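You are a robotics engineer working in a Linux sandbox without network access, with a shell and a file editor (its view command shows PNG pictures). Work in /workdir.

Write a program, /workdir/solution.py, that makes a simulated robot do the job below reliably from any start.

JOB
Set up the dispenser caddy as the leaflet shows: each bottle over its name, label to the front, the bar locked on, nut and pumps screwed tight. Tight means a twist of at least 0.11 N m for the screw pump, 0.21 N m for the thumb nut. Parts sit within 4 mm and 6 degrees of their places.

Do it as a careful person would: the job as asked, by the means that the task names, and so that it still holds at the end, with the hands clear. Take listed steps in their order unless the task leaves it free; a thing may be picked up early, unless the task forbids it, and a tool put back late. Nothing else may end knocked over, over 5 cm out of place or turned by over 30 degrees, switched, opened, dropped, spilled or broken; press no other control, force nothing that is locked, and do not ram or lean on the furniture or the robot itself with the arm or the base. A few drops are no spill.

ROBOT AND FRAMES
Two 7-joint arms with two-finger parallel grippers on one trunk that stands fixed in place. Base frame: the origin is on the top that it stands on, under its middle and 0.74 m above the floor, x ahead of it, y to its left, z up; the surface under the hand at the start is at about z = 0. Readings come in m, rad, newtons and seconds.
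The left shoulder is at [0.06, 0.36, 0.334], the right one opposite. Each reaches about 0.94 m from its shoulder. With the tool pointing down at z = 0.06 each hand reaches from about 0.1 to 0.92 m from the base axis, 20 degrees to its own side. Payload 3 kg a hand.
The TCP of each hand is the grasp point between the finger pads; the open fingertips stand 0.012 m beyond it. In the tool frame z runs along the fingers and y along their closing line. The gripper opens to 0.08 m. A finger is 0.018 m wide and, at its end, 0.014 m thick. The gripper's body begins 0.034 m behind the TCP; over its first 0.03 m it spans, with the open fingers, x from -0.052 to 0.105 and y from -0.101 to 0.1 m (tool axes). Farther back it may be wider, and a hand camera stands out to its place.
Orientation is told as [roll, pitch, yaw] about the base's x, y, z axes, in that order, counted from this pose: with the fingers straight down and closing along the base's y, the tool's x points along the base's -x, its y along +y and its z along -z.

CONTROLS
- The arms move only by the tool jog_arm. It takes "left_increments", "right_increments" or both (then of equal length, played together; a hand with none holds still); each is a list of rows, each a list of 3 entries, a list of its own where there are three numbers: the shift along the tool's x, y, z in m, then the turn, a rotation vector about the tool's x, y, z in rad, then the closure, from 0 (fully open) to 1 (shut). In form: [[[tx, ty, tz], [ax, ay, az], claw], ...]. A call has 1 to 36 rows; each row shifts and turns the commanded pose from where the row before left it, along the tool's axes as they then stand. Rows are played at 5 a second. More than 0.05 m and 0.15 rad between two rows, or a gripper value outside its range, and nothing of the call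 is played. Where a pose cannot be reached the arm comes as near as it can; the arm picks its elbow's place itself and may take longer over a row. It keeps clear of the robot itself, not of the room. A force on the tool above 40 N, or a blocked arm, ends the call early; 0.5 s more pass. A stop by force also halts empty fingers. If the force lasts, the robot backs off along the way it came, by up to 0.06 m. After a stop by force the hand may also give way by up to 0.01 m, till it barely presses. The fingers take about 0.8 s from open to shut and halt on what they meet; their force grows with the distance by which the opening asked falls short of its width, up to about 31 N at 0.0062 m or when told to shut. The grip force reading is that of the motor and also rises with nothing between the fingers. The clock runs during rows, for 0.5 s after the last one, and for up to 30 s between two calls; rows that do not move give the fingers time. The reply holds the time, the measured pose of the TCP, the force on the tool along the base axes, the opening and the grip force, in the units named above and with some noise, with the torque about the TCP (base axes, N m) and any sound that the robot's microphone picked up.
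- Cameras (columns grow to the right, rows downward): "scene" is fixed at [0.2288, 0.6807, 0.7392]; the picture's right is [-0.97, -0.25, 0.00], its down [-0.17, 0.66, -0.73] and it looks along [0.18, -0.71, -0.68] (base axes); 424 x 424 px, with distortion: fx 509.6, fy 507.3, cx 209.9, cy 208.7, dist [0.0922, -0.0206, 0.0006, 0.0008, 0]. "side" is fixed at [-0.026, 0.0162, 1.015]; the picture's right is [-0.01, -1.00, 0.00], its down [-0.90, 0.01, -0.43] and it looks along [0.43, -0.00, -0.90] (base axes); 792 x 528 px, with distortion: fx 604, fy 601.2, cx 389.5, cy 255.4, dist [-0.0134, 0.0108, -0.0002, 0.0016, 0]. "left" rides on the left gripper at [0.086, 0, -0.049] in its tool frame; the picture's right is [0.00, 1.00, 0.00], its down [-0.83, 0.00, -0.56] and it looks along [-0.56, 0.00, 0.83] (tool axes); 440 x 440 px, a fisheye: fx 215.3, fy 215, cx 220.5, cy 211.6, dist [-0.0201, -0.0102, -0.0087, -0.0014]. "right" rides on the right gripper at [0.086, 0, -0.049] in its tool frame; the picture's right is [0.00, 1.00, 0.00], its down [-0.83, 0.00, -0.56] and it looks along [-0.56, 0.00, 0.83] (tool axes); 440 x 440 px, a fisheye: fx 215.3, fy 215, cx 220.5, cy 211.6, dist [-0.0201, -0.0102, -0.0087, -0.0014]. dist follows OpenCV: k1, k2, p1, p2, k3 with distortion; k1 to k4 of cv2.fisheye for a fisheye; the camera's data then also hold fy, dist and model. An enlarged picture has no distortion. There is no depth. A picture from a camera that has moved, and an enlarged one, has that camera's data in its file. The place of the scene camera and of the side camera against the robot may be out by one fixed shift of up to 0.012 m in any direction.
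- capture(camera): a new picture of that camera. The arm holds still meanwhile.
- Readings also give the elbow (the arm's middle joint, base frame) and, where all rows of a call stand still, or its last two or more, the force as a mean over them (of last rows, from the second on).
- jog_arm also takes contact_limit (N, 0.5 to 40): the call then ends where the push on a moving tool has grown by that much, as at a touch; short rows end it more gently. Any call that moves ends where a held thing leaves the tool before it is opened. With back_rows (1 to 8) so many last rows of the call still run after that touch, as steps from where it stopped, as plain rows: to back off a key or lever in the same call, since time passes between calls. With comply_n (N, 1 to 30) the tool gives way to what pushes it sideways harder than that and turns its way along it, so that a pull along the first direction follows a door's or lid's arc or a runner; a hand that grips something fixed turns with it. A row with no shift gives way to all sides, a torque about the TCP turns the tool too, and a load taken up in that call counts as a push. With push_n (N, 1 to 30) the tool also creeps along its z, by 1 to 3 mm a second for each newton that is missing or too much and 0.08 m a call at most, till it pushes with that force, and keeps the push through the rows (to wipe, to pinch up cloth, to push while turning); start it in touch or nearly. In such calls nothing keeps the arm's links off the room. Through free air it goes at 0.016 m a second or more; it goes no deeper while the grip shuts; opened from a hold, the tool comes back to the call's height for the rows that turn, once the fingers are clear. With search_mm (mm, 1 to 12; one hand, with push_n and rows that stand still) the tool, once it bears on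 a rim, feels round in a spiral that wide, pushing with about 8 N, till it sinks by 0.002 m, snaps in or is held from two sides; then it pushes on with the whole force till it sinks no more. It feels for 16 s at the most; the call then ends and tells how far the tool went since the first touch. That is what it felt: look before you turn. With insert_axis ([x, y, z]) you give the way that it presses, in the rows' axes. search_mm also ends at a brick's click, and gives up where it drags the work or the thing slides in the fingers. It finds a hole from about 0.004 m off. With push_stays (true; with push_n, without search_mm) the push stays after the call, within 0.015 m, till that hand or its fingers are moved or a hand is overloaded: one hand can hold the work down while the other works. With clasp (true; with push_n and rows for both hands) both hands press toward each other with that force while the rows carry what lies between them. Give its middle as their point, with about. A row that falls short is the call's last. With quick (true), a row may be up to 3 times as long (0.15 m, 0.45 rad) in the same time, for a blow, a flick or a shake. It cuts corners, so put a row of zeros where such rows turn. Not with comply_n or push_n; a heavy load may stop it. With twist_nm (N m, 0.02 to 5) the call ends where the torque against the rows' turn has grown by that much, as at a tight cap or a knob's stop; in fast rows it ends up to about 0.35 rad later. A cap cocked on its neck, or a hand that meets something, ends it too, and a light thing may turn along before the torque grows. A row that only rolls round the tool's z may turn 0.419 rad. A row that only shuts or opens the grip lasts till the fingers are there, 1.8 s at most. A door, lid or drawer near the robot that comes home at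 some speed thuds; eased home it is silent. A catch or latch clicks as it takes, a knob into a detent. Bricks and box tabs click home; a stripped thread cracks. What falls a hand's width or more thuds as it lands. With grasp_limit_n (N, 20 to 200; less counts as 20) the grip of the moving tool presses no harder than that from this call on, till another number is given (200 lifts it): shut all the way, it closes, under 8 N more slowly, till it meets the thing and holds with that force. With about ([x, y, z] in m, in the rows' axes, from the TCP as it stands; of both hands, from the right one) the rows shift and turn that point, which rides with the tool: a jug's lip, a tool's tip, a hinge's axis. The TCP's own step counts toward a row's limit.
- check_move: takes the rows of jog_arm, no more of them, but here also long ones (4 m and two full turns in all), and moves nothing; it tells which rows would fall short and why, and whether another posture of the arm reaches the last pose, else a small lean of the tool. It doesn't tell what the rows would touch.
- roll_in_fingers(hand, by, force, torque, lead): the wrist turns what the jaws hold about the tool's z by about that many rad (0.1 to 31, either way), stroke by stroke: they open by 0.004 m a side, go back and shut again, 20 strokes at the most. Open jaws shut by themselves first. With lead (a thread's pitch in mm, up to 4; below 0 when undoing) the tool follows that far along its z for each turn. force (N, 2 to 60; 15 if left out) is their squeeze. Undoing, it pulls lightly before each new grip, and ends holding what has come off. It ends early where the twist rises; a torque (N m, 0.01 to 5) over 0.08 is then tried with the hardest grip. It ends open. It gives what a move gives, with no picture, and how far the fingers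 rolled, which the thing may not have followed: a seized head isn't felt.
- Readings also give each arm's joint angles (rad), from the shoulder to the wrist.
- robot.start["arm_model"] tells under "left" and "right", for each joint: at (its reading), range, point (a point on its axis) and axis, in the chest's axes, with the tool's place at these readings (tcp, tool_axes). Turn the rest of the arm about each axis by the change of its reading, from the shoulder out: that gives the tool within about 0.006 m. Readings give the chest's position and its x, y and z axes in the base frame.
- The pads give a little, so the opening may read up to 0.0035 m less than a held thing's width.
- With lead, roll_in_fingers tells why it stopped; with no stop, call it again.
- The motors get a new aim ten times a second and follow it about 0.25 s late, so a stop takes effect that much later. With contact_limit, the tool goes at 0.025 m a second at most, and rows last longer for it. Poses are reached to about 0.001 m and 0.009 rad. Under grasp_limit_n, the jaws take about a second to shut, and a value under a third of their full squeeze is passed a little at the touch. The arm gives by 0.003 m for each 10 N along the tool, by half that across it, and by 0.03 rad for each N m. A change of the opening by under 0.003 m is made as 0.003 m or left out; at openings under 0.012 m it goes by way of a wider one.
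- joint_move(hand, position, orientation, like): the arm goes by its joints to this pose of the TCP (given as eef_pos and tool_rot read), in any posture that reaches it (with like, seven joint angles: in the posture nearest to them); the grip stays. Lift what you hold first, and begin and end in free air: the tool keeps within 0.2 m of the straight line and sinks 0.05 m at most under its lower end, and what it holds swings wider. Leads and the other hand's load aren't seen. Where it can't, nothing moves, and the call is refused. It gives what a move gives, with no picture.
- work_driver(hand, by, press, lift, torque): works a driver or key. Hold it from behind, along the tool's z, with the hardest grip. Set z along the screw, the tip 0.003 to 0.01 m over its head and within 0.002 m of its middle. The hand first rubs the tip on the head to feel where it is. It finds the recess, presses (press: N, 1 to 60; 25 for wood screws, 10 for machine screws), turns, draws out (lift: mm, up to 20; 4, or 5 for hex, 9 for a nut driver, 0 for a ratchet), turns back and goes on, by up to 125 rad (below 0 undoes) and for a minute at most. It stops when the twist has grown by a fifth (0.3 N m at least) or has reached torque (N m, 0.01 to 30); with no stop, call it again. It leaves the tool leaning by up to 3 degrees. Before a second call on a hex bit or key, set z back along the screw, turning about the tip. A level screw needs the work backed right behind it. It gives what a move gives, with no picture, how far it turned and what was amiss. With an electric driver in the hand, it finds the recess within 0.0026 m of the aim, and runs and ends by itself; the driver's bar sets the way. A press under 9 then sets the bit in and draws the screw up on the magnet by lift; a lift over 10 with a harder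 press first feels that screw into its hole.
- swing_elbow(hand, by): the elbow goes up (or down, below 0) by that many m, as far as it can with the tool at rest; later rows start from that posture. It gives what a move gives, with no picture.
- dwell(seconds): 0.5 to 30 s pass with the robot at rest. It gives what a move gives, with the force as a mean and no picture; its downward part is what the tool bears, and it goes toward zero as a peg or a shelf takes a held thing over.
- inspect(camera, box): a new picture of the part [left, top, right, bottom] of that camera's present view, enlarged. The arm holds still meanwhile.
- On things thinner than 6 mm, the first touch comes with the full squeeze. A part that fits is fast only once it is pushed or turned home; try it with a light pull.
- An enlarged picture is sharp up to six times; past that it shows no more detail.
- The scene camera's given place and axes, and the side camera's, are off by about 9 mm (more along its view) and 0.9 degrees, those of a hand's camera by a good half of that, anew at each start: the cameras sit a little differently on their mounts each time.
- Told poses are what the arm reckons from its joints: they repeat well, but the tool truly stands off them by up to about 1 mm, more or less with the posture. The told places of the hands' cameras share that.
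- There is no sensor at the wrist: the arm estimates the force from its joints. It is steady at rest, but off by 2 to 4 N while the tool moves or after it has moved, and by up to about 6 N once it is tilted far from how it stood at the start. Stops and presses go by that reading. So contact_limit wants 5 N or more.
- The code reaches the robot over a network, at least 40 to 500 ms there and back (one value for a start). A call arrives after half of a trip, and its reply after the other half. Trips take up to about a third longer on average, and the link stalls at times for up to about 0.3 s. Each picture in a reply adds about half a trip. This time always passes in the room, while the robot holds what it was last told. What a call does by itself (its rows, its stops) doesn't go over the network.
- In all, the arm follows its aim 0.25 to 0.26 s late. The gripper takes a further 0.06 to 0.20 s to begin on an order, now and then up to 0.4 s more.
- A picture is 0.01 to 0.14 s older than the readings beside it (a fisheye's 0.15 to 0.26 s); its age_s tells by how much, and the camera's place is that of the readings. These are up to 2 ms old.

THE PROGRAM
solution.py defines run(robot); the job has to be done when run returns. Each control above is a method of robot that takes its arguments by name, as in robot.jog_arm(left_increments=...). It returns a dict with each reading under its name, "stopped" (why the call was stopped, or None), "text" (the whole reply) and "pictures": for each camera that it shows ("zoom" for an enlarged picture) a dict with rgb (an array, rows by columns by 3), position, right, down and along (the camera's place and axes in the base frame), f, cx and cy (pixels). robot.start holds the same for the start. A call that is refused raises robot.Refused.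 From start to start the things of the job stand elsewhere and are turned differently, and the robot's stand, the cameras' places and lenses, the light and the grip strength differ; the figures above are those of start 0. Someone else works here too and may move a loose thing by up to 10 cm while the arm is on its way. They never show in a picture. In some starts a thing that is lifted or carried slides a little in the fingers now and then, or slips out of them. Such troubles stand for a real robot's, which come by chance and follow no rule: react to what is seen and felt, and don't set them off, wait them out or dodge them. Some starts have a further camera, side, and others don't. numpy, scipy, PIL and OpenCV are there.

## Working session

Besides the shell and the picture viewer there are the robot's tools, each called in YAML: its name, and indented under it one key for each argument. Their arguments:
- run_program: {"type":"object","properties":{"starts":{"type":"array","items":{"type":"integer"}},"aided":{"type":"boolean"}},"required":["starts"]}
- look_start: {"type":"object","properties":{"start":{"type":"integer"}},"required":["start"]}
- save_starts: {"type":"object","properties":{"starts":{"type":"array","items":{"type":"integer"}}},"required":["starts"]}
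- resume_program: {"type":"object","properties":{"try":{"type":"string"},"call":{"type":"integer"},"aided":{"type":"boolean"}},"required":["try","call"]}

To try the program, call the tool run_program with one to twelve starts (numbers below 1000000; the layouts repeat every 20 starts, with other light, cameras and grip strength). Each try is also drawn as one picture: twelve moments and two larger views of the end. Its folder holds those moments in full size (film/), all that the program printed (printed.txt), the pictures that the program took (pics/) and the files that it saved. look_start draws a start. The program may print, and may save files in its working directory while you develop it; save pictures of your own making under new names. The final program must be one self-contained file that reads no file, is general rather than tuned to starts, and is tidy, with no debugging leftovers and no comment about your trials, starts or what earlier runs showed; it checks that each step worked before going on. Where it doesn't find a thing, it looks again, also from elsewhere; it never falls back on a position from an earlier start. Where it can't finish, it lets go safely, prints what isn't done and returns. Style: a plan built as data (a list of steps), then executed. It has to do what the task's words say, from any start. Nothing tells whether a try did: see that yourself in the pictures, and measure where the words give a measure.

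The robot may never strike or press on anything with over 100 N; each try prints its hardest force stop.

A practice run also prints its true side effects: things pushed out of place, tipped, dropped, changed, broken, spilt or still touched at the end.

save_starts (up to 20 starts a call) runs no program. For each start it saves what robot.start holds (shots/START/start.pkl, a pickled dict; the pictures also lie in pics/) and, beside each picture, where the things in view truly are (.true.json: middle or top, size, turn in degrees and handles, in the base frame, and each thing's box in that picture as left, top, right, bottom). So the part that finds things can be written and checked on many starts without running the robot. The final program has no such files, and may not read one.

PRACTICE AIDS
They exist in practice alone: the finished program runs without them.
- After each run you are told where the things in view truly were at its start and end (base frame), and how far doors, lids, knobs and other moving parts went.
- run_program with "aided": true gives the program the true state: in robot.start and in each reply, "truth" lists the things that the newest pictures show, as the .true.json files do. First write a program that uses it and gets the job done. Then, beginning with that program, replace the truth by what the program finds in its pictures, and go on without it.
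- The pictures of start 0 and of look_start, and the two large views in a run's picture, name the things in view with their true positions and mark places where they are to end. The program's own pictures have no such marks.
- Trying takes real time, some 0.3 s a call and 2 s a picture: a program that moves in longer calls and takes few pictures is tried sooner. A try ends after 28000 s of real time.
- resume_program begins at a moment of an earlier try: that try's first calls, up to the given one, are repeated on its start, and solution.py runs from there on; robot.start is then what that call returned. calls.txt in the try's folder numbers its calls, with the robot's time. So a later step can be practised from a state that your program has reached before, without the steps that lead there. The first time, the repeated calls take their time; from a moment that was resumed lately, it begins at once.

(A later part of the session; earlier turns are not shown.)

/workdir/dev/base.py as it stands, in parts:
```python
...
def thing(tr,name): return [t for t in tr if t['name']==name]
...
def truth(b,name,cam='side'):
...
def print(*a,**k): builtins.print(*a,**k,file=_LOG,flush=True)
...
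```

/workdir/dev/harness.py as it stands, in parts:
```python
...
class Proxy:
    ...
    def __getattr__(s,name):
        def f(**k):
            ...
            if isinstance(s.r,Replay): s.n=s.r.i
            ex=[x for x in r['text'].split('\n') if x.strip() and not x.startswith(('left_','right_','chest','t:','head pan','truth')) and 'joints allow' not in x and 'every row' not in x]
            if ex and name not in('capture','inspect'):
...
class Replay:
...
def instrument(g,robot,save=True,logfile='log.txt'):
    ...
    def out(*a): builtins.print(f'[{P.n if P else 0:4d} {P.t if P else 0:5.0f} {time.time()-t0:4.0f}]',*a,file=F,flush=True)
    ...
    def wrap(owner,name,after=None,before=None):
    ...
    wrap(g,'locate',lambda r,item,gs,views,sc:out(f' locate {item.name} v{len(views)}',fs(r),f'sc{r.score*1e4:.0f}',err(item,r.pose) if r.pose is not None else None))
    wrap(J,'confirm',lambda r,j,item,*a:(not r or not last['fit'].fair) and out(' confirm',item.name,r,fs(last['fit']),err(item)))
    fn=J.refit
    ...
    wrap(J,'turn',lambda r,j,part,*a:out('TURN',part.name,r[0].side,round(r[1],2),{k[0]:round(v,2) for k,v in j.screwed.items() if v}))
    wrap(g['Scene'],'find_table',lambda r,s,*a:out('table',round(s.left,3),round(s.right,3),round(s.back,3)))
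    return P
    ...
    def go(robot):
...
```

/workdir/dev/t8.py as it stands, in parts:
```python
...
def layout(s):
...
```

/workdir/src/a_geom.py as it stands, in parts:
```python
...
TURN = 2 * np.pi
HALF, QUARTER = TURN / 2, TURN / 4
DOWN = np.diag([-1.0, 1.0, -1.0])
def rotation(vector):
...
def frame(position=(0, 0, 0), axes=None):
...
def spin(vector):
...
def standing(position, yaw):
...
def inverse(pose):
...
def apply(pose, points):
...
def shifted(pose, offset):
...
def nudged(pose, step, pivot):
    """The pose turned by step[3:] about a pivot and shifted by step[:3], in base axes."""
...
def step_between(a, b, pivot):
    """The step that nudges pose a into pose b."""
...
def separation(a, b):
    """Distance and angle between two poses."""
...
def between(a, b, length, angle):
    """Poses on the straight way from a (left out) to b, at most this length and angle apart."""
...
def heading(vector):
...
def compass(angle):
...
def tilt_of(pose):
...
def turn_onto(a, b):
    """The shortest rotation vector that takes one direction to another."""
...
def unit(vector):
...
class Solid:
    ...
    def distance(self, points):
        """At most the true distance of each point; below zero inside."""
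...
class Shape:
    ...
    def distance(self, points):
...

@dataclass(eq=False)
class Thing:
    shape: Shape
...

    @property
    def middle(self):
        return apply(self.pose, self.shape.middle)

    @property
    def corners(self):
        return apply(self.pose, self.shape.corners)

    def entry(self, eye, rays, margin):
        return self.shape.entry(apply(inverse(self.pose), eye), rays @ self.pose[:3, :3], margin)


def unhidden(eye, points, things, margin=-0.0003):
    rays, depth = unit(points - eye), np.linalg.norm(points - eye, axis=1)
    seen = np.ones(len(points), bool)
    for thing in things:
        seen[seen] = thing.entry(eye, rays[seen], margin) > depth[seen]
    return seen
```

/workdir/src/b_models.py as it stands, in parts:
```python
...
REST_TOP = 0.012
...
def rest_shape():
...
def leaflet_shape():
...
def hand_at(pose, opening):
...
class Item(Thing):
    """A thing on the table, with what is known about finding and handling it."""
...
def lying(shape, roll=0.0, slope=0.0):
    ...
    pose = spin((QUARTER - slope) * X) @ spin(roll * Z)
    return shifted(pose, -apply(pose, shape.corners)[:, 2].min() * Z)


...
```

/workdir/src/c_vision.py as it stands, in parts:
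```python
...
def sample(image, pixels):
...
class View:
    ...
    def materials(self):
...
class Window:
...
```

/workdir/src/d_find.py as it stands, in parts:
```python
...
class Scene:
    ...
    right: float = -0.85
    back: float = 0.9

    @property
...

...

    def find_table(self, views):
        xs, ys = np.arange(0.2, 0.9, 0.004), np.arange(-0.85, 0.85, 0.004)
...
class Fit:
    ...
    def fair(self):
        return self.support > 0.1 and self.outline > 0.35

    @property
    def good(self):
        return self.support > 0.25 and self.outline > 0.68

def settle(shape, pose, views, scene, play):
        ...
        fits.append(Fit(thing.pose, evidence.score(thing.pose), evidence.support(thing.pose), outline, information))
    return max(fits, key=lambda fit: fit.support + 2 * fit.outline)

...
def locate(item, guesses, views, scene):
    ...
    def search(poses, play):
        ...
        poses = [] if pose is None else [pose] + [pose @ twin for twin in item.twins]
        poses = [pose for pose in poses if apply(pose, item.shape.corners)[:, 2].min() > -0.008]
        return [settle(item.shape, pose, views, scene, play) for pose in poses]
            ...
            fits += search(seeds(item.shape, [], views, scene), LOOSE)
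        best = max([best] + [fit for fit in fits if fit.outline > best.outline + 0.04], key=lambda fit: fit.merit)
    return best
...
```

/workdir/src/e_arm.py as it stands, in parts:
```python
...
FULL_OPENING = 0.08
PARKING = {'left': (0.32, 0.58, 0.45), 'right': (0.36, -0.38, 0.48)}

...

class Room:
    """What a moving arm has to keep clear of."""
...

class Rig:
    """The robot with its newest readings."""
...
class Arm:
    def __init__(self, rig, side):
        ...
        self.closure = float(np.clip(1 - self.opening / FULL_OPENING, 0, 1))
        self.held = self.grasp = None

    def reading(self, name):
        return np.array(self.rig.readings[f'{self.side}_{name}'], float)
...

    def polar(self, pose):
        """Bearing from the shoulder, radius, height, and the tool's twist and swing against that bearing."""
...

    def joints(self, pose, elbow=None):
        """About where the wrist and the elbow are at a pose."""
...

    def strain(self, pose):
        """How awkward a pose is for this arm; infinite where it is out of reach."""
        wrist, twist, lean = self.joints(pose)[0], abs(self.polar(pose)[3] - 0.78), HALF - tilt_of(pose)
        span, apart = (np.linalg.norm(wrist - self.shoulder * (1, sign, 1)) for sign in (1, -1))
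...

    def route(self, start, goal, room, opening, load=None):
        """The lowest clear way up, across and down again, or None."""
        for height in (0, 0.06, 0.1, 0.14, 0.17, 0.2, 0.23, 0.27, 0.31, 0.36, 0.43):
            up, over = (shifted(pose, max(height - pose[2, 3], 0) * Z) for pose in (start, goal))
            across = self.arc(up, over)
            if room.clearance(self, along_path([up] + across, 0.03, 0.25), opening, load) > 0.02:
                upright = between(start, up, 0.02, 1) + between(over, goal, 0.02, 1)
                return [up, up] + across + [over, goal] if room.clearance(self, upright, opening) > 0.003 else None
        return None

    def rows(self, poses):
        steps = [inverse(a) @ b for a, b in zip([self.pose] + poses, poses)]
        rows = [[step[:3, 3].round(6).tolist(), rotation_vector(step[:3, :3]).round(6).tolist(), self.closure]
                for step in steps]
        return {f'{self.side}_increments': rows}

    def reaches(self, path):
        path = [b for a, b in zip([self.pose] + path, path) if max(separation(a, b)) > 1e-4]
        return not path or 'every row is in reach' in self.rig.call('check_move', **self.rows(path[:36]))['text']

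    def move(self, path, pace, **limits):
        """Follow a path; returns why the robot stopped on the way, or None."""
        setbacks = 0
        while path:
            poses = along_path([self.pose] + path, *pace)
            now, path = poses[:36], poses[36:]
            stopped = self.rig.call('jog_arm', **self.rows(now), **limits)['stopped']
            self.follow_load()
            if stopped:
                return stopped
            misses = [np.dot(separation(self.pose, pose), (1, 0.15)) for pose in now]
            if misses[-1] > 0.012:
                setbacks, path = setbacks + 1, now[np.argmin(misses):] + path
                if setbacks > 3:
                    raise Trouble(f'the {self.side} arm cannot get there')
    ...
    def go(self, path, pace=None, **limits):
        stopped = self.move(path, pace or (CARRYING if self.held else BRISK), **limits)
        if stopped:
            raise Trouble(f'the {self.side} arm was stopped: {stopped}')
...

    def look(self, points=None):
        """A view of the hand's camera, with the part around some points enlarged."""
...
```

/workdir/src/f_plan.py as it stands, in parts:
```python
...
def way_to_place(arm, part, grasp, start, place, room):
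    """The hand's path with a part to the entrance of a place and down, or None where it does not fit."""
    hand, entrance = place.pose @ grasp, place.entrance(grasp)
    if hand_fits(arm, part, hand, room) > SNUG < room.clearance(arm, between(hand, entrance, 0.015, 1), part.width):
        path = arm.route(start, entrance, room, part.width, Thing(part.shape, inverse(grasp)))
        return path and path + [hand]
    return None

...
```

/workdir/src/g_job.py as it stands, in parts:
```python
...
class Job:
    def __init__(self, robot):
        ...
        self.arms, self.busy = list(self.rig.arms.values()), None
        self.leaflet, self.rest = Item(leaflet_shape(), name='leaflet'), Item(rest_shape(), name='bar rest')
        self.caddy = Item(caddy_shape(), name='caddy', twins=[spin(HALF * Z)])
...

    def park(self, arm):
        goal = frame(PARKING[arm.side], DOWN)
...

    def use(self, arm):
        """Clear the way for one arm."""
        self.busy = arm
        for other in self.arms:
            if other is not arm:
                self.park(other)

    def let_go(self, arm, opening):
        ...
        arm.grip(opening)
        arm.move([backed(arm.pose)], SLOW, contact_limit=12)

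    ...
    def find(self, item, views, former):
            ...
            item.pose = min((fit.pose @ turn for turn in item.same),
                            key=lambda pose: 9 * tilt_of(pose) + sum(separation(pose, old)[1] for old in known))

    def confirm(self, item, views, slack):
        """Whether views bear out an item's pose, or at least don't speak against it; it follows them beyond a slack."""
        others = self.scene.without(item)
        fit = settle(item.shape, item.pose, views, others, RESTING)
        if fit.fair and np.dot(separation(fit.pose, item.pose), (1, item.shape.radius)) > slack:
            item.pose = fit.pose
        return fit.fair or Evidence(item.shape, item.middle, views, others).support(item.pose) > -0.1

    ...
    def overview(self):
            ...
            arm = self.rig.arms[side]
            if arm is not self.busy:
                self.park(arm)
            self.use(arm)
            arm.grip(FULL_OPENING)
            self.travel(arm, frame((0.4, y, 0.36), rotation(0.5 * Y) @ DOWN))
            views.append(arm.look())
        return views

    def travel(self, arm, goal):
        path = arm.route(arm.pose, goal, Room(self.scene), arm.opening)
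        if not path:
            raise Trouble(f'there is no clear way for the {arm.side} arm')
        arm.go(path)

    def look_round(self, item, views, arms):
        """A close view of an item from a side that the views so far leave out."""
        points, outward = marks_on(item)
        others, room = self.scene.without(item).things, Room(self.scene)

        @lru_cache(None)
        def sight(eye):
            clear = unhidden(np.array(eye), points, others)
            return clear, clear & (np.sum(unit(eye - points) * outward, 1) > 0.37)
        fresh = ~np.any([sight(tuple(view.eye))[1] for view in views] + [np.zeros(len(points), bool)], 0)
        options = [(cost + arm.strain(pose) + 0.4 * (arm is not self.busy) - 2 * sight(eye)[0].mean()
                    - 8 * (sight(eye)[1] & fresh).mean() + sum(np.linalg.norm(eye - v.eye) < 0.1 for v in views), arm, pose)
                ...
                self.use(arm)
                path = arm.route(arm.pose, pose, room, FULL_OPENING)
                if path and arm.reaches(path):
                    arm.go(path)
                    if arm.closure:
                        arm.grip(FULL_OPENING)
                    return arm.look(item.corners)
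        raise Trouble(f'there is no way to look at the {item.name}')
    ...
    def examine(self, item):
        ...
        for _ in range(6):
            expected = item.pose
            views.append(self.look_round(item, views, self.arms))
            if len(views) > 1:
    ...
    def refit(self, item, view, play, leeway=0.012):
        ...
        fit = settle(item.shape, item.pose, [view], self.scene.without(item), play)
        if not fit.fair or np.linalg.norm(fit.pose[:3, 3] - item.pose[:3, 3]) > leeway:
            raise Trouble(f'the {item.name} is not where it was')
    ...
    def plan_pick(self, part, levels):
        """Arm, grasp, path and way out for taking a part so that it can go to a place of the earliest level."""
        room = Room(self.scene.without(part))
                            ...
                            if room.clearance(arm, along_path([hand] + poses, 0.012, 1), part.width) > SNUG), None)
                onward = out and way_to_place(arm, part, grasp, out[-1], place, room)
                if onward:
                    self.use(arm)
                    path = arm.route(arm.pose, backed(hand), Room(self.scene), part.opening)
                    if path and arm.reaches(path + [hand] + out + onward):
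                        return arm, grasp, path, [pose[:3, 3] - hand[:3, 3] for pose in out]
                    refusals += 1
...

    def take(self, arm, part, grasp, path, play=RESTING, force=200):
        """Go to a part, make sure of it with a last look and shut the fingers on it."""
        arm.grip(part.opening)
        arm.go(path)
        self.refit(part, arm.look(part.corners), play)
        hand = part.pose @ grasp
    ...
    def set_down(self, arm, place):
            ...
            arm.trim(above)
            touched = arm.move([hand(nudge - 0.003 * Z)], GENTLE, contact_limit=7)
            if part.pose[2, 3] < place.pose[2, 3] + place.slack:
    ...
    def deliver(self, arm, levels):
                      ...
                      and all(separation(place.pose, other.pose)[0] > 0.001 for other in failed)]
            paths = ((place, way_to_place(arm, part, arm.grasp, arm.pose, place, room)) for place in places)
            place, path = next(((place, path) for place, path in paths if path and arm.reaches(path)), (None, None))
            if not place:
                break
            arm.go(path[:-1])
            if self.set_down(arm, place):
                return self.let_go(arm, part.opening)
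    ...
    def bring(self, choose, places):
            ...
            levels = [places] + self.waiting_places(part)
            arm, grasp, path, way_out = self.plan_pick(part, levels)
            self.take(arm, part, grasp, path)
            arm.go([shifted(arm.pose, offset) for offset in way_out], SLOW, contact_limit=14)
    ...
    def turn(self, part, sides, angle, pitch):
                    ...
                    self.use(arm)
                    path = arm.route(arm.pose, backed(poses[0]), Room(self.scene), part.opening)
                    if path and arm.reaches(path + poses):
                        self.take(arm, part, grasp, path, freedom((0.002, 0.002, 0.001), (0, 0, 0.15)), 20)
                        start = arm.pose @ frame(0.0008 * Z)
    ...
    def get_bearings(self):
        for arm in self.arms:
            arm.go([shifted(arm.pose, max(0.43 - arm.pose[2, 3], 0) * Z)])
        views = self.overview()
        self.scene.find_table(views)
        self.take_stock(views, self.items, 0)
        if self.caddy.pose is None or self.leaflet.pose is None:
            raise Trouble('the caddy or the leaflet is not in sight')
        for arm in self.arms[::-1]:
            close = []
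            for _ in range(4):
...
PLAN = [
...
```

```bash
cd /workdir && cat > dev/t9.py <<'E'
from t8 import *
for s in range(20):
    T=layout(s); r=[t for t in T if t['name']=='bar rest']; b=[t for t in T if t['name']=='locking bar']
    if r and b: print(s,(apply(inverse(standing(b[0]['centre'],np.radians(b[0]['yaw']))),r[0]['centre'])*1e3).round(1),r[0]['yaw']-b[0]['yaw'],end='; ')
E
cd dev; python3 t9.py; cd ..
python3 - <<'E'
s=open('src/e_arm.py').read()
a=s.index("class Room:"); b=s.index("class Rig:")
s=s[:a]+'''def line_of(points, count=5):
    """Points spread along the lines that join some points."""
    return np.vstack([np.linspace(a, b, count) for a, b in zip(points, points[1:])])


class Room:
    """What a moving arm has to keep clear of: things, walls and the other arm where that is parked."""

    def __init__(self, scene):
        self.scene = scene
        self.points = np.vstack([apply(thing.pose, thing.shape.skin) for thing in scene.things])

    def gap(self, thing):
        """How far a thing is from other things and the walls, up to 0.04."""
        local = apply(inverse(thing.pose), self.points[np.abs(self.points - thing.middle).max(1) < thing.shape.radius + 0.04])
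        near = local[((local > thing.shape.low - 0.04) & (local < thing.shape.high + 0.04)).all(1)]
        return min(thing.shape.distance(near).min(initial=0.04), self.wall_gap(thing.corners))

    def wall_gap(self, points):
        return min(points[:, 1].min() - self.scene.right, self.scene.back - points[:, 0].max())

    def arm_gap(self, arm, pose):
        wrist, elbow = arm.joints(pose)
        offsets, along = self.points[self.points[:, 2] > wrist[2] - 0.1] - wrist, elbow - wrist
        offsets -= np.clip(offsets @ along / (along @ along), 0, 0.7)[:, None] * along
        apart = np.linalg.norm(arm.skeleton(pose)[:, None] - arm.other.parked_skeleton, axis=2).min()
        return min(np.linalg.norm(offsets, axis=1).min(initial=1), wrist[2], apart - 0.11,
                   self.wall_gap(np.array([wrist, elbow]))) - 0.07

    def clearance(self, arm, poses, opening, load=None):
        """The least gap on a way of the hand; a load is a thing with its pose in the tool's frame."""
        least = 0.04
        for pose in poses:
            hand = hand_at(pose, opening)
            least = min(least, self.gap(hand), self.arm_gap(arm, pose), 4 * hand.corners[:, 2].min())
            if load:
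                carried = Thing(load.shape, pose @ load.pose)
                least = min(least, self.gap(carried), carried.corners[:, 2].min())
            if least < 0:
                break
        return least


class Linkage:
    """The joints of an arm, from the shoulder to the wrist."""

    def __init__(self, model, chest):
        self.points, self.axes = np.add(model['point'], chest), unit(np.array(model['axis']))
        self.zero, (self.low, self.high) = np.array(model['at']), np.transpose(model['range'])
        self.tool = frame(np.add(model['tcp'], chest), Rotation.from_matrix(np.transpose(model['tool_axes'])).as_matrix())

    def forward(self, posture):
        """The tool's pose, and a point and the axis of each joint."""
        pose, points, axes = frame(), [], []
        for point, axis, turn in zip(self.points, self.axes, posture - self.zero):
            points.append(apply(pose, point))
            axes.append(pose[:3, :3] @ axis)
            pose = nudged(pose, np.r_[0, 0, 0, turn * axes[-1]], points[-1])
        return pose @ self.tool, np.array(points), np.array(axes)

    def solve(self, pose, posture):
        """The posture near a given one that reaches a pose with the elbow up, or None."""
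        upright = np.array([0, 0, 1, 0, 0.16, 0, 0])
        for _ in range(20):
            tool, points, axes = self.forward(posture)
            miss = step_between(tool, pose, tool[:3, 3]) * np.repeat((300, 60), 3)
            jacobian = np.c_[300 * np.cross(axes, tool[:3, 3] - points), 60 * axes]
            step = np.linalg.solve(jacobian @ jacobian.T + np.diag(upright + 0.05), jacobian @ miss - upright * posture)
            posture = np.clip(posture + step / max(1, 2 * np.abs(step).max()), self.low + 0.06, self.high - 0.06)
            if np.abs(step).max() < 0.01 and np.linalg.norm(miss) < 0.5:
                return posture if abs(posture[2]) < 0.5 else None
        return None


'''+s[b:]
a=s.index("    def polar(self"); b=s.index("    def joints(self")
s=s[:a]+'''    @property
    def other(self):
        return next(arm for arm in self.rig.arms.values() if arm is not self)

    @cached_property
    def parked_skeleton(self):
        return self.skeleton(PARKING[self.side])

    def twist(self, pose):
        """How far the wrist is turned from the middle of its range."""
        axes = rotation(-heading(pose[:3, 3] - self.shoulder) * Z) @ pose[:3, :3] @ DOWN
        return wrap(heading(rotation(turn_onto(axes[:, 2], Z)) @ axes[:, 0]) - TURN / 8)

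    def posture(self, pose):
        guess = [heading(pose[:3, 3] - self.shoulder), 0, 0, 2.2, 0, 1, -self.twist(pose) - TURN / 8]
        return self.linkage.solve(pose, np.array(guess))

'''+s[b:]
s=s.replace('''    def strain(self, pose):''','''    def skeleton(self, pose):
        wrist, elbow = self.joints(pose)
        return line_of([self.shoulder, elbow, wrist, apply(pose, -0.2 * Z), apply(pose, -0.06 * Z)])

    def strain(self, pose):''')
s=s.replace("abs(self.polar(pose)[3] - 0.78)","abs(self.twist(pose))")
a=s.index("    def route(self"); b=s.index("    def rows(self")
s=s[:a]+'''    def route(self, start, goal, room, opening, load=None):
        """The lowest clear way, or None: straight up to a first pose, by the joints to a second, down to the goal."""
        for height in (0, 0.06, 0.1, 0.14, 0.17, 0.2, 0.23, 0.27, 0.31, 0.36, 0.43):
            up, over = (shifted(pose, max(height - pose[2, 3], 0) * Z) for pose in (start, goal))
            first, last = self.posture(up), self.posture(over)
            if first is None or last is None:
                continue
            postures = np.linspace(first, last, int(np.abs(last - first) @ LEVERS / 0.03) + 2)
            if room.clearance(self, (self.linkage.forward(posture)[0] for posture in postures), opening, load) > 0.02:
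                upright = between(start, up, 0.02, 1) + between(over, goal, 0.02, 1)
                clear = room.clearance(self, upright, opening) > 0.003
                return (up, over, goal) if clear and all(self.posture(pose) is not None for pose in upright[::-3]) else None
        return None

    def travel(self, route):
        up, over, goal = route
        self.go([up])
        first, last = self.posture(up), self.posture(over)
        postures = np.linspace(first, last, int(np.abs(last - first)[:6].max() / 0.7) + 2)
        drifted = np.abs(self.reading('joint angles') - first).max() > 0.25
        for posture in postures[0 if drifted else 1:]:
            pose = over if np.array_equal(posture, last) else self.linkage.forward(posture)[0]
            self.swing(pose, posture)
        self.go([goal])

    def swing(self, pose, posture):
        orientation = Rotation.from_matrix(pose[:3, :3] @ DOWN).as_euler('xyz')
        reply = self.rig.call('joint_move', hand=self.side, position=pose[:3, 3].tolist(),
                              orientation=orientation.tolist(), like=posture.tolist())
        self.follow_load()
        if reply['stopped']:
            raise Trouble(f'the {self.side} arm was stopped: {reply["stopped"]}')

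'''+s[b:]
a=s.index("    def reaches(self"); b=s.index("    def move(self")
s=s[:a]+'''    def reaches(self, *poses):
        verdicts = (self.rig.call('check_move', **self.rows([pose]))['text'] for pose in poses)
        return (all(self.posture(pose) is not None for pose in poses)
                and all('every row is in reach' in text or 'another posture' in text for text in verdicts))

'''+s[b:]
s=s.replace('''        stopped = self.move(path, pace or (CARRYING if self.held else BRISK), **limits)
''','''        if len(path) == 1 and np.dot(separation(self.pose, path[0]), (1, 0.1)) < 0.002:
            return
        stopped = self.move(path, pace or (CARRYING if self.held else BRISK), **limits)
''')
s=s.replace("""        self.held = self.grasp = None

""","""        self.linkage = Linkage(rig.readings['arm_model'][side], rig.readings['chest position'])
        self.held = self.grasp = None

""")
s=s.replace("PARKING = {'left': (0.32, 0.58, 0.45), 'right': (0.36, -0.38, 0.48)}","""PARKING = {'left': frame((0.32, 0.56, 0.52), DOWN), 'right': frame((0.36, -0.36, 0.56), DOWN)}
LEVERS = np.array([0.4, 0.4, 0.3, 0.3, 0.1, 0.15, 0.1])     # about how far each joint moves the hand per radian""")
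open('src/e_arm.py','w').write(s)

s=open('src/f_plan.py').read()
s=s.replace('''"""The hand's path with a part to the entrance of a place and down, or None where it does not fit."""''','''"""The hand's route with a part to the entrance of a place, or None where it does not fit."""''')
s=s.replace('''        path = arm.route(start, entrance, room, part.width, Thing(part.shape, inverse(grasp)))
        return path and path + [hand]
''','''        return arm.route(start, entrance, room, part.width, Thing(part.shape, inverse(grasp)))
''')
open('src/f_plan.py','w').write(s)

s=open('src/d_find.py').read()
s=s.replace("    back: float = 0.9\n","    back: float = 0.78\n")
a=s.index("    def find_table"); b=s.index("@dataclass\nclass Fit")
s=s[:a]+'''    def find_sides(self, views):
        xs, ys = np.arange(0.2, 0.45, 0.004), np.arange(-0.85, 0.85, 0.004)
        grid = np.stack(np.meshgrid(xs, ys, 0, indexing='ij'), -1)[:, :, 0]
        votes = np.zeros(grid.shape[:2])
        for view in views:
            seen = view.sees(grid.reshape(-1, 3), self.things).reshape(votes.shape)
            votes += seen * (sample(view.materials['table'], view.project(grid)) - 0.55)
        across = np.cumsum(votes.sum(0))
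        self.right, self.left = ys[across.argmin()], ys[across.argmax()]


'''+s[b:]
s=s.replace('''        return self.support > 0.1 and self.outline > 0.35
''','''        return self.support > 0.1 and self.outline > 0.33

    @property
    def present(self):
        """Enough to believe in a thing that was expected here."""
        return self.fair or self.support > -0.25 and self.outline > 0.42
''').replace("self.outline > 0.68","self.outline > 0.62")
s=s.replace("    return max(fits, key=lambda fit: fit.support + 2 * fit.outline)","    return max(fits, key=lambda fit: fit.outline + 0.15 * fit.support - 8 * separation(pose, fit.pose)[0])")
s=s.replace("""        best = max([best] + [fit for fit in fits if fit.outline > best.outline + 0.04], key=lambda fit: fit.merit)""",
"""        fits = [fit for fit in fits if fit.outline > best.outline + 0.04 and lowest(item.shape, fit.pose) > -0.002]
        best = max([best] + fits, key=lambda fit: fit.merit)""")
s=s.replace("if apply(pose, item.shape.corners)[:, 2].min() > -0.008]","if lowest(item.shape, pose) > -0.008]")
open('src/d_find.py','w').write(s)
s=open('src/a_geom.py').read()
s=s.replace('''def unhidden(''','''def lowest(shape, pose):
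    return apply(pose, shape.corners)[:, 2].min()


def unhidden(''')
open('src/a_geom.py','w').write(s)
s=open('src/b_models.py').read()
s=s.replace("-apply(pose, shape.corners)[:, 2].min() * Z","-lowest(shape, pose) * Z")
open('src/b_models.py','w').write(s)

s=open('src/g_job.py').read()
def rep(a,b):
    global s
    assert a in s,a
    s=s.replace(a,b)
rep("Item(leaflet_shape(), name='leaflet'), Item(rest_shape(), name='bar rest')","Item(leaflet_shape(), name='leaflet', twins=[spin(HALF * Z)]), Thing(rest_shape())")
a=s.index("    def park(self"); b=s.index("    def use(self")
s=s[:a]+'''    def travel(self, arm, goal):
        route = arm.route(arm.pose, goal, Room(self.scene), arm.opening)
        if not route:
            arm.go([shifted(arm.pose, max(0.3 - arm.pose[2, 3], 0) * Z)], contact_limit=14)
            route = arm.route(arm.pose, goal, Room(self.scene), arm.opening)
        if not route:
            raise Trouble(f'there is no clear way for the {arm.side} arm')
        arm.travel(route)

    def park(self, arm):
        if separation(arm.pose, PARKING[arm.side])[0] > 0.02:
            self.travel(arm, PARKING[arm.side])

'''+s[b:]
rep('''        for other in self.arms:
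            if other is not arm:
                self.park(other)
''','''        self.park(arm.other)
''')
a=s.index("    def travel(self, arm, goal):\n        path"); b=s.index("    def look_round")
s=s[:a]+s[b:]
rep('''            if arm is not self.busy:
                self.park(arm)
            self.use(arm)
            arm.grip(FULL_OPENING)
            self.travel(arm, frame((0.4, y, 0.36), rotation(0.5 * Y) @ DOWN))
''','''            self.use(arm)
            self.travel(arm, frame((0.4, y, 0.36), rotation(0.5 * Y) @ DOWN))
            arm.open()
''')
rep('''                path = arm.route(arm.pose, pose, room, FULL_OPENING)
                if path and arm.reaches(path):
                    arm.go(path)
                    if arm.closure:
                        arm.grip(FULL_OPENING)
''','''                route = arm.route(arm.pose, pose, room, FULL_OPENING)
                if route and arm.reaches(pose):
                    arm.travel(route)
                    arm.open()
''')
rep("0.4 * (arm is not self.busy) - 2","(2 if views else 0.4) * (arm is not self.busy) - 2")
rep("            expected = item.pose\n","")
rep("            touched = arm.move","            arm.move")
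rep('''        if fit.fair and np.dot(''','''        if fit.present and np.dot(''')
rep("return fit.fair or Evidence","return fit.present or Evidence")
rep("        if not fit.fair or np.linalg","        if not fit.present or np.linalg")
rep('''for old in known))

''','''for old in known))
            if item is self.bar and abs(item.pose[2, 3] - REST_TOP) < 0.004:
                self.rest.pose = item.pose @ frame((0.005, 0, -REST_TOP))

''')
rep("Arm, grasp, path and way out","Arm, grasp, route and way out")
rep('''                onward = out and way_to_place(arm, part, grasp, out[-1], place, room)
                if onward:
                    self.use(arm)
                    path = arm.route(arm.pose, backed(hand), Room(self.scene), part.opening)
                    if path and arm.reaches(path + [hand] + out + onward):
                        return arm, grasp, path, [''','''                if out and way_to_place(arm, part, grasp, out[-1], place, room):
                    self.use(arm)
                    route = arm.route(arm.pose, backed(hand), Room(self.scene), part.opening)
                    if route and arm.reaches(hand, out[-1], place.pose @ grasp):
                        return arm, grasp, route, [''')
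rep("def take(self, arm, part, grasp, path,","def take(self, arm, part, grasp, route,")
rep('''        arm.grip(part.opening)
        arm.go(path)
''','''        arm.travel(route)
        arm.grip(part.opening)
''')
rep('''            paths = ((place, way_to_place(arm, part, arm.grasp, arm.pose, place, room)) for place in places)
            place, path = next(((place, path) for place, path in paths if path and arm.reaches(path)), (None, None))
            if not place:
                break
            arm.go(path[:-1])
''','''            routes = ((place, way_to_place(arm, part, arm.grasp, arm.pose, place, room)) for place in places)
            place, route = next(((place, route) for place, route in routes
                                 if route and arm.reaches(place.pose @ arm.grasp)), (None, None))
            if not place:
                break
            arm.travel(route)
''')
rep('''            arm, grasp, path, way_out = self.plan_pick(part, levels)
            self.take(arm, part, grasp, path)''','''            arm, grasp, route, way_out = self.plan_pick(part, levels)
            self.take(arm, part, grasp, route)''')
rep('''                    path = arm.route(arm.pose, backed(poses[0]), Room(self.scene), part.opening)
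                    if path and arm.reaches(path + poses):
                        self.take(arm, part, grasp, path,''','''                    route = arm.route(arm.pose, backed(poses[0]), Room(self.scene), part.opening)
                    if route and arm.reaches(poses[0], poses[-1]):
                        self.take(arm, part, grasp, route,''')
rep('''            arm.go([shifted(arm.pose, max(0.43 - arm.pose[2, 3], 0) * Z)])
        views = self.overview()
        self.scene.find_table(views)
''','''            arm.go([shifted(arm.pose, max(0.43 - arm.pose[2, 3], 0) * Z)])
        views = self.overview()
        self.scene.find_sides(views)
''')
rep('''not in sight')
''','''not in sight')
        self.scene.back = max(thing.corners[:, 0].max() for thing in (self.caddy, self.leaflet))
''')
rep("        self.scene.find_table(views)\n","        self.scene.find_sides(views)\n")
open('src/g_job.py','w').write(s)
s=open('src/e_arm.py').read()
rep('''    def look(self''','''    def open(self):
        if self.closure:
            self.grip(FULL_OPENING)

    def look(self''')
open('src/e_arm.py','w').write(s)
s=open('dev/harness.py').read()
rep("'find_table'","'find_sides'")
rep("and 'every row' not in x]","and 'every row' not in x and not x.startswith('hardest press') and 'another posture' not in x]")
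rep("not last['fit'].fair","not last['fit'].present")
open('dev/harness.py','w').write(s)
E
./build.sh
```

```text
0 [ 5.   0.8 -9. ] 0.0; 1768 solution.py
```

```bash
cd /workdir && python3 - <<'E'
s=open('src/g_job.py').read()
def rep(a,b):
    global s
    assert a in s,a
    s=s.replace(a,b)
rep('''        arm.travel(route)
        arm.grip(part.opening)
''','''        arm.grip(part.opening)
        arm.travel(route)
''')
open('src/g_job.py','w').write(s)
s=open('src/e_arm.py').read()
rep('''            if room.clearance(self, (self.linkage.forward(posture)[0] for posture in postures), opening, load) > 0.02:
''','''            needed = 0.02 if height < 0.4 else min(0.02, room.clearance(self, [up], opening, load) - 0.005)
            if room.clearance(self, (self.linkage.forward(posture)[0] for posture in postures), opening, load, needed) > needed:
''')
rep("def clearance(self, arm, poses, opening, load=None):","def clearance(self, arm, poses, opening, load=None, hopeless=0.0):")
rep("            if least < 0:\n","            if least < hopeless:\n")
open('src/e_arm.py','w').write(s)
E
cat > dev/sim.py <<'E'
"""kinematic stand-in: sim.py [-m] starts"""
from t8 import *
import bench,traceback
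RIGHT={0:-.602,2:-.602,4:-.558,7:-.718,8:-.682,10:-.502,14:-.594,15:-.606,16:-.61,17:-.566,19:-.642,13:-.606}
class Fake:
    class Refused(Exception): pass
    def __init__(s,n):
        s.start=pickle.load(open(f'/workdir/shots/{n}/start.pkl','rb')); s.calls=0
    def set(s,side,pose,q=None):
        a=s.job.rig.arms[side]; q=a.posture(pose) if q is None else q; s.calls+=1
        r={'stopped':None,'text':'',f'{side}_eef_pos':pose[:3,3],f'{side}_tool_rot':Rotation.from_matrix(pose[:3,:3]@DOWN).as_euler('xyz')}
        if q is None: print('   !no IK',side,pose[:3,3])
        else:
            r[f'{side}_joint angles']=q; P=a.linkage.forward(q)[1]; r[f'{side}_elbow']=P[3]
            s.miny=min(getattr(s,'miny',1),P[2:5,1].min()-s.job.scene.right)
        return r
    def jog_arm(s,left_increments=None,right_increments=None,**k):
        side='left' if left_increments else 'right'; a=s.job.rig.arms[side]; pose=a.pose
        for t,w,c in left_increments or right_increments: pose=pose@frame(t,rotation(w))
        r=s.set(side,pose); w=(1-c)*.08
        if c==1: w=a.held.width if a.held else s.target.width
        r[f'{side}_gripper_width']=w; return r
    def joint_move(s,hand,position,orientation,like): return s.set(hand,frame(position,Rotation.from_euler('xyz',orientation).as_matrix()@DOWN),np.array(like))
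    def check_move(s,**k): return dict(text='every row is in reach')
    def dwell(s,**k): return dict(stopped=None)
    def roll_in_fingers(s,**k): s.job.nut.pose[2,3]=.104; return dict(text='rose to the torque')
class V:
    def __init__(s,a): s.eye=apply(a.pose,CAMERA)
Arm.look=lambda a,p=None:V(a)
read_label=lambda *a:True
calibrate=lambda *a:0
Scene.find_sides=lambda *a:None
class J(Job):
    def take_stock(j,views,items,slack,anew=None):
        for it in items:
            if it.pose is None: it.pose=j.truth[it]
        if j.rest.pose is None: j.rest.pose=j.rest0
    def refit(j,*a,**k): pass
    def take(j,arm,part,grasp,*a,**k):
        j.rig.robot.target=part; Job.take(j,arm,part,grasp,*a,**k)
    def plan_pick(j,part,levels):
        t=time.time(); r=Job.plan_pick(j,part,levels); j.log.append(f"{part.name[:4]}:{r[0].side[0]}{np.degrees(HALF-tilt_of(part.pose@r[1])):.0f}"+(f'({time.time()-t:.0f}s)' if time.time()-t>5 else '')+('/slide' if len(r[3])>1 else '')); return r
    def set_down(j,arm,place):
        r=Job.set_down(j,arm,place); j.placed=(arm.held,place.pose); j.log[-1]+='>'+(place.anchor.name[:4] if place.anchor else 'TABLE')+f"{np.degrees(HALF-tilt_of(arm.pose)):.0f}"; return r
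    def deliver(j,*a):
        Job.deliver(j,*a); j.placed[0].pose=j.placed[1]
    def screw_pump(j,name):
        pump=j.bring(lambda:j.pump_for(name),[j.necks[name]]); S=[]
        while j.screwed[name]<COLLAR_TURN:
            arm,sw=j.turn(pump,(QUARTER,-QUARTER),np.clip(COLLAR_TURN+.5-j.screwed[name],.6,HALF),COLLAR_PITCH); j.let_go(arm,pump.opening); j.screwed[name]+=sw; S.append(arm.side[0]); pump.pose[2,3]=max(pump.pose[2,3],.108)
        pump.pose=shifted(j.necks[name].pose,-.006*Z); j.log.append(''.join(S))
def trial(n,seed=0,move=False):
    rng=np.random.default_rng(n+100*seed); rb=Fake(n); j=J(rb); rb.job=j; j.log=[]; T=layout(n); j.truth={}; j.scene.right=RIGHT.get(n,-.58); j.scene.left=.65
    names={'dispenser caddy':[j.caddy],'pump stand':[j.stand],'leaflet':[j.leaflet],'locking bar':[j.bar],'thumb nut':[j.nut],'screw pump':list(j.pumps),**{k+' bottle':[b] for k,b in j.bottles.items()}}; lie=[]
    for t in T:
        if names.get(t['name']):
            it=names[t['name']].pop()
            if t['tilt']>20: lie.append((it,t)); continue
            P=standing(0*Z,np.radians(t['yaw'])); it.pose=shifted(P,np.array(t['centre'])-apply(P,it.shape.middle))
            if abs(it.pose[2,3])<.0011: it.pose[2,3]=0
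    if j.nut.pose is None: j.nut.pose=frame((.26,-.2,0))
    for it in names['screw pump']: lie.append((it,dict(centre=[.3,-.35,0])))
    j.rest.pose=j.rest0=j.bar.pose@frame((.005,0,-REST_TOP))
    for it,t in lie:
        room=Room(j.scene)
        for k in range(300):
            P=standing(0*Z,rng.uniform(0,TURN))@it.rests[rng.integers(2)]; it.pose=shifted(P,(np.array(t['centre'])+rng.normal(size=3)*k*.0004-apply(P,it.shape.middle))*(1,1,0))
            if room.gap(it)>.002: break
    if move:
        for it in rng.choice([*j.bottles.values(),j.nut,j.caddy,j.stand][:5],2,replace=False):
            room,p0=Room(j.scene.without(it)),it.pose
            for k in range(100):
                it.pose=nudged(p0,np.r_[rng.uniform(.03,.1)*compass(rng.uniform(0,TURN)),0,0,rng.normal()*.3],it.middle)
                if room.gap(it)>.015: break
            else: it.pose=p0
    for it in j.items: j.truth[it]=it.pose; it.pose=None
    j.rest.pose=None; t0=time.time(); msg='OK'
    try:
        for step in PLAN:
            for names in step.names: getattr(j,step.action.__name__)(*names)
    except Trouble as e: msg=f'TROUBLE {step.task.format(*names)[:25]}: {e}'
    print(n,msg,f'{time.time()-t0:.0f}s calls {rb.calls} wall {rb.miny:.2f}',' '.join(j.log),flush=True); return j
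if __name__=='__main__':
    A=sys.argv[1:]; seed=int(A.pop(0)[2:]) if A[0].startswith('-m') else 0
    for n in map(int,A): j=trial(n,seed,seed>0)
E
cd dev; export OMP_NUM_THREADS=1; (python3 sim.py 13 1 2 3 4 > /tmp/s1.txt 2>&1 &  python3 sim.py 5 6 7 8 9 > /tmp/s2.txt 2>&1; wait); cat /tmp/s1.txt /tmp/s2.txt | cut -c1-300
```

```text
Traceback (most recent call last):
  File "/workdir/dev/sim.py", line 85, in <module>
    for n in map(int,A): j=trial(n,seed,seed>0)
                           ~~~~~^^^^^^^^^^^^^^^
  File "/workdir/dev/sim.py", line 80, in trial
    for names in step.names: getattr(j,step.action.__name__)(*names)
                             ~~~~~~~~~~~~~~~~~~~~~~~~~~~~~~~^^^^^^^^
  File "/workdir/src/g_job.py", line 330, in get_bearings
    if calibrate(arm.mount, self.caddy, close, Scene(robot_body() + [self.leaflet])) > 0.003:
       ~~~~~~~~~^^^^^^^^^^^^^^^^^^^^^^^^^^^^^^^^^^^^^^^^^^^^^^^^^^^^^^^^^^^^^^^^^^^^
  File "/workdir/src/d_find.py", line 158, in calibrate
    fit = settle(item.shape, start, [view], scene, play)
  File "/workdir/src/d_find.py", line 71, in settle
    evidence, fits = Evidence(shape, apply(pose, shape.middle), views, scene), []
                     ~~~~~~~~^^^^^^^^^^^^^^^^^^^^^^^^^^^^^^^^^^^^^^^^^^^^^^^^
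  File "/workdir/src/c_vision.py", line 181, in __init__
    self.windows = [Window(view, scene, shape.colours, centre, shape.radius + reach, size) for view in views]
                    ~~~~~~^^^^^^^^^^^^^^^^^^^^^^^^^^^^^^^^^^^^^^^^^^^^^^^^^^^^^^^^^^^^^^^^
  File "/workdir/src/c_vision.py", line 116, in __init__
    axes, half = view.pose[:3, :3], 1.55
                 ^^^^^^^^^
AttributeError: 'V' object has no attribute 'pose'
Traceback (most recent call last):
  File "/workdir/dev/sim.py", line 85, in <module>
    for n in map(int,A): j=trial(n,seed,seed>0)
                           ~~~~~^^^^^^^^^^^^^^^
  File "/workdir/dev/sim.py", line 80, in trial
    for names in step.names: getattr(j,step.action.__name__)(*names)
                             ~~~~~~~~~~~~~~~~~~~~~~~~~~~~~~~^^^^^^^^
  File "/workdir/src/g_job.py", line 330, in get_bearings
    if calibrate(arm.mount, self.caddy, close, Scene(robot_body() + [self.leaflet])) > 0.003:
       ~~~~~~~~~^^^^^^^^^^^^^^^^^^^^^^^^^^^^^^^^^^^^^^^^^^^^^^^^^^^^^^^^^^^^^^^^^^^^
  File "/workdir/src/d_find.py", line 158, in calibrate
    fit = settle(item.shape, start, [view], scene, play)
  File "/workdir/src/d_find.py", line 71, in settle
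    evidence, fits = Evidence(shape, apply(pose, shape.middle), views, scene), []
                     ~~~~~~~~^^^^^^^^^^^^^^^^^^^^^^^^^^^^^^^^^^^^^^^^^^^^^^^^
  File "/workdir/src/c_vision.py", line 181, in __init__
    self.windows = [Window(view, scene, shape.colours, centre, shape.radius + reach, size) for view in views]
                    ~~~~~~^^^^^^^^^^^^^^^^^^^^^^^^^^^^^^^^^^^^^^^^^^^^^^^^^^^^^^^^^^^^^^^^
  File "/workdir/src/c_vision.py", line 116, in __init__
    axes, half = view.pose[:3, :3], 1.55
                 ^^^^^^^^^
AttributeError: 'V' object has no attribute 'pose'
```

```bash
cd /workdir/dev && sed -i '2,3c import sys; sys.path.insert(0,"/workdir/dev")\nexec(open("/workdir/dev/lib.py").read()); from t8 import layout' sim.py && export OMP_NUM_THREADS=1; (timeout 550 python3 sim.py 13 1 2 3 4 10 11 12 14 0 > /tmp/s1.txt 2>&1 & timeout 550 python3 sim.py 5 6 7 8 9 15 16 17 18 19 > /tmp/s2.txt 2>&1; wait); cat /tmp/s1.txt /tmp/s2.txt | cut -c1-330
```

```text
   !no IK left [0.45 0.09 0.09]
   !no IK left [0.45 0.09 0.09]
13 TROUBLE screw a pump tight on the: there is no clear way for the left arm 37s calls 140 wall 0.18 sham:l30>cadd30 cond:r15>cadd15 body:r15>cadd15 bar:r0>cadd0 nut:l0(10s)>cadd0
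   !no IK left [0.35 0.19 0.16]
   !no IK left [ 0.37 -0.04  0.19]
   !no IK left [ 0.37 -0.04  0.3 ]
1 TROUBLE screw the nut tight: there is no clear way for the left arm 40s calls 159 wall 0.09 sham:l45>TABLE45 sham:l15>cadd15 cond:l45>cadd45 body:r0>cadd0 bar:r0>cadd0 nut:l0(8s)>cadd0
2 OK 93s calls 368 wall 0.16 sham:r30>cadd30 cond:r45(11s)>TABLE45 cond:r0>TABLE0 cond:r0>cadd0 body:r15>cadd15 bar:r0>cadd0 nut:l0(10s)>cadd0 pump:l0(9s)>sham0 rrrrr pump:r0(9s)>cond0 rrrrr pump:r45>pump45 pump:l0(9s)>body0 rrrrr
3 TROUBLE screw a pump tight on the: there is no way to take the pump and put it down 57s calls 261 wall 0.15 sham:r30>cadd30 cond:r15>cadd15 body:r15>cadd15 bar:r0>cadd0 nut:l0(7s)>cadd0 pump:r0(9s)>sham0 rrrrr pump:r0(9s)>cond0 rrrrr
4 TROUBLE screw a pump tight on the: there is no clear way for the left arm 51s calls 155 wall 0.13 sham:l45>TABLE45 sham:l15>cadd15 cond:r15>cadd15 body:r0>cadd0 bar:r0>cadd0 nut:l0(10s)>cadd0
10 TROUBLE find the things on the ta: there is no clear way for the right arm 0s calls 8 wall 0.12 
11 OK 86s calls 358 wall 0.08 sham:l30>cadd30 cond:r15>TABLE15 cond:r0>cadd0 body:r15>cadd15 bar:r0>cadd0 nut:l15(17s)>cadd15 pump:l0(8s)>sham0 rrrrr pump:l0(9s)>cond0 rrrrr pump:r30>pump60 pump:l0(10s)>body0 rrrrr
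12 OK 75s calls 321 wall 0.14 sham:l15>cadd15 cond:r15>cadd15 body:r15>TABLE15 body:l0>cadd0 bar:l0>cadd0 nut:l0(7s)>cadd0 pump:r0(9s)>sham0 rrrrr pump:r0(8s)>cond0 rrrrr pump:r0(9s)>body0 rrrrr
14 TROUBLE screw a pump tight on the: there is no way to take the pump and put it down 59s calls 255 wall 0.15 sham:l15>cadd15 cond:r15>cadd15 body:l0>cadd0 bar:l0>cadd0 nut:l0(10s)>cadd0 pump:l0(8s)>sham0 rrrrr pump:r0(7s)>cond0 rrrrr
5 OK 81s calls 361 wall 0.16 sham:l0>cadd0 cond:r15>cadd15 body:l0>cadd0 bar:r0>cadd0 nut:l0(8s)>cadd0 pump:l0(9s)>sham0 lllll pump:l0(9s)>cond0 rrrrr pump:r30>TABLE30 pump:r15>TABLE15 pump:r45>pump45 pump:r0(8s)>body0 rrrrr
6 TROUBLE screw a pump tight on the: there is no way to take the pump and put it down 67s calls 263 wall 0.13 sham:r15>cadd15 cond:r15>cadd15 body:r0>cadd0 bar:l0>cadd0 nut:l0(8s)>cadd0 pump:l15(10s)>sham15 rrrrr pump:l0(10s)>cond0 rrrrr
7 TROUBLE stand the conditioner ove: the conditioner bottle does not stay in its place 23s calls 131 wall 0.17 sham:r15>cadd15 cond:r15>TABLE15 cond:r0>TABLE0 cond:r0>TABLE0 cond:r0>TABLE0 cond:r0>TABLE0 cond:r0>TABLE0
8 TROUBLE screw a pump tight on the: there is no clear way for the left arm 35s calls 145 wall 0.22 sham:l15>cadd15 cond:r0>cadd0 body:r0>cadd0 bar:l0>cadd0 nut:l15(6s)>cadd15
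9 OK 60s calls 305 wall 0.07 sham:r15>cadd15 cond:r15>cadd15 body:r0>cadd0 bar:l15>cadd15 nut:l30(7s)>cadd30 pump:r15(6s)>sham15 rrrrr pump:r15(7s)>cond15 rrrrr pump:r15(7s)>body15 rrrrr
15 OK 72s calls 328 wall 0.13 sham:l30>cadd30 cond:r15>cadd15 body:r0>cadd0 bar:r0>cadd0 nut:l0(10s)>cadd0 pump:r0(8s)>sham0 rrrrr pump:r0(8s)>cond0 rrrrr pump:r30>pump60 pump:r0(9s)>body0 rrrrr
16 TROUBLE lay the bar over the neck: there is no way to take the bar and put it down 32s calls 114 wall 0.20 sham:l45>cadd45 cond:l15>cadd15 body:l15>TABLE15 body:l15>cadd15
   !no IK left [0.4  0.14 0.09]
   !no IK left [0.4  0.14 0.09]
17 TROUBLE screw a pump tight on the: there is no way to take the pump and put it down 74s calls 269 wall 0.09 sham:l45(5s)>TABLE45 sham:l15>cadd15 cond:l45>cadd45 body:l15>cadd15 bar:r0>cadd0 nut:l0(10s)>cadd0 pump:l0(9s)>sham0 rrrrr pump:r0(9s)>cond0 rrrrr
18 OK 62s calls 306 wall 0.06 sham:l0>cadd0 cond:r15>cadd15 body:r0>cadd0 bar:r0>cadd0 nut:l0(10s)>cadd0 pump:r0(8s)>sham0 rrrrr pump:r0(6s)>cond0 rrrrr pump:r0(7s)>body0 rrrrr
```

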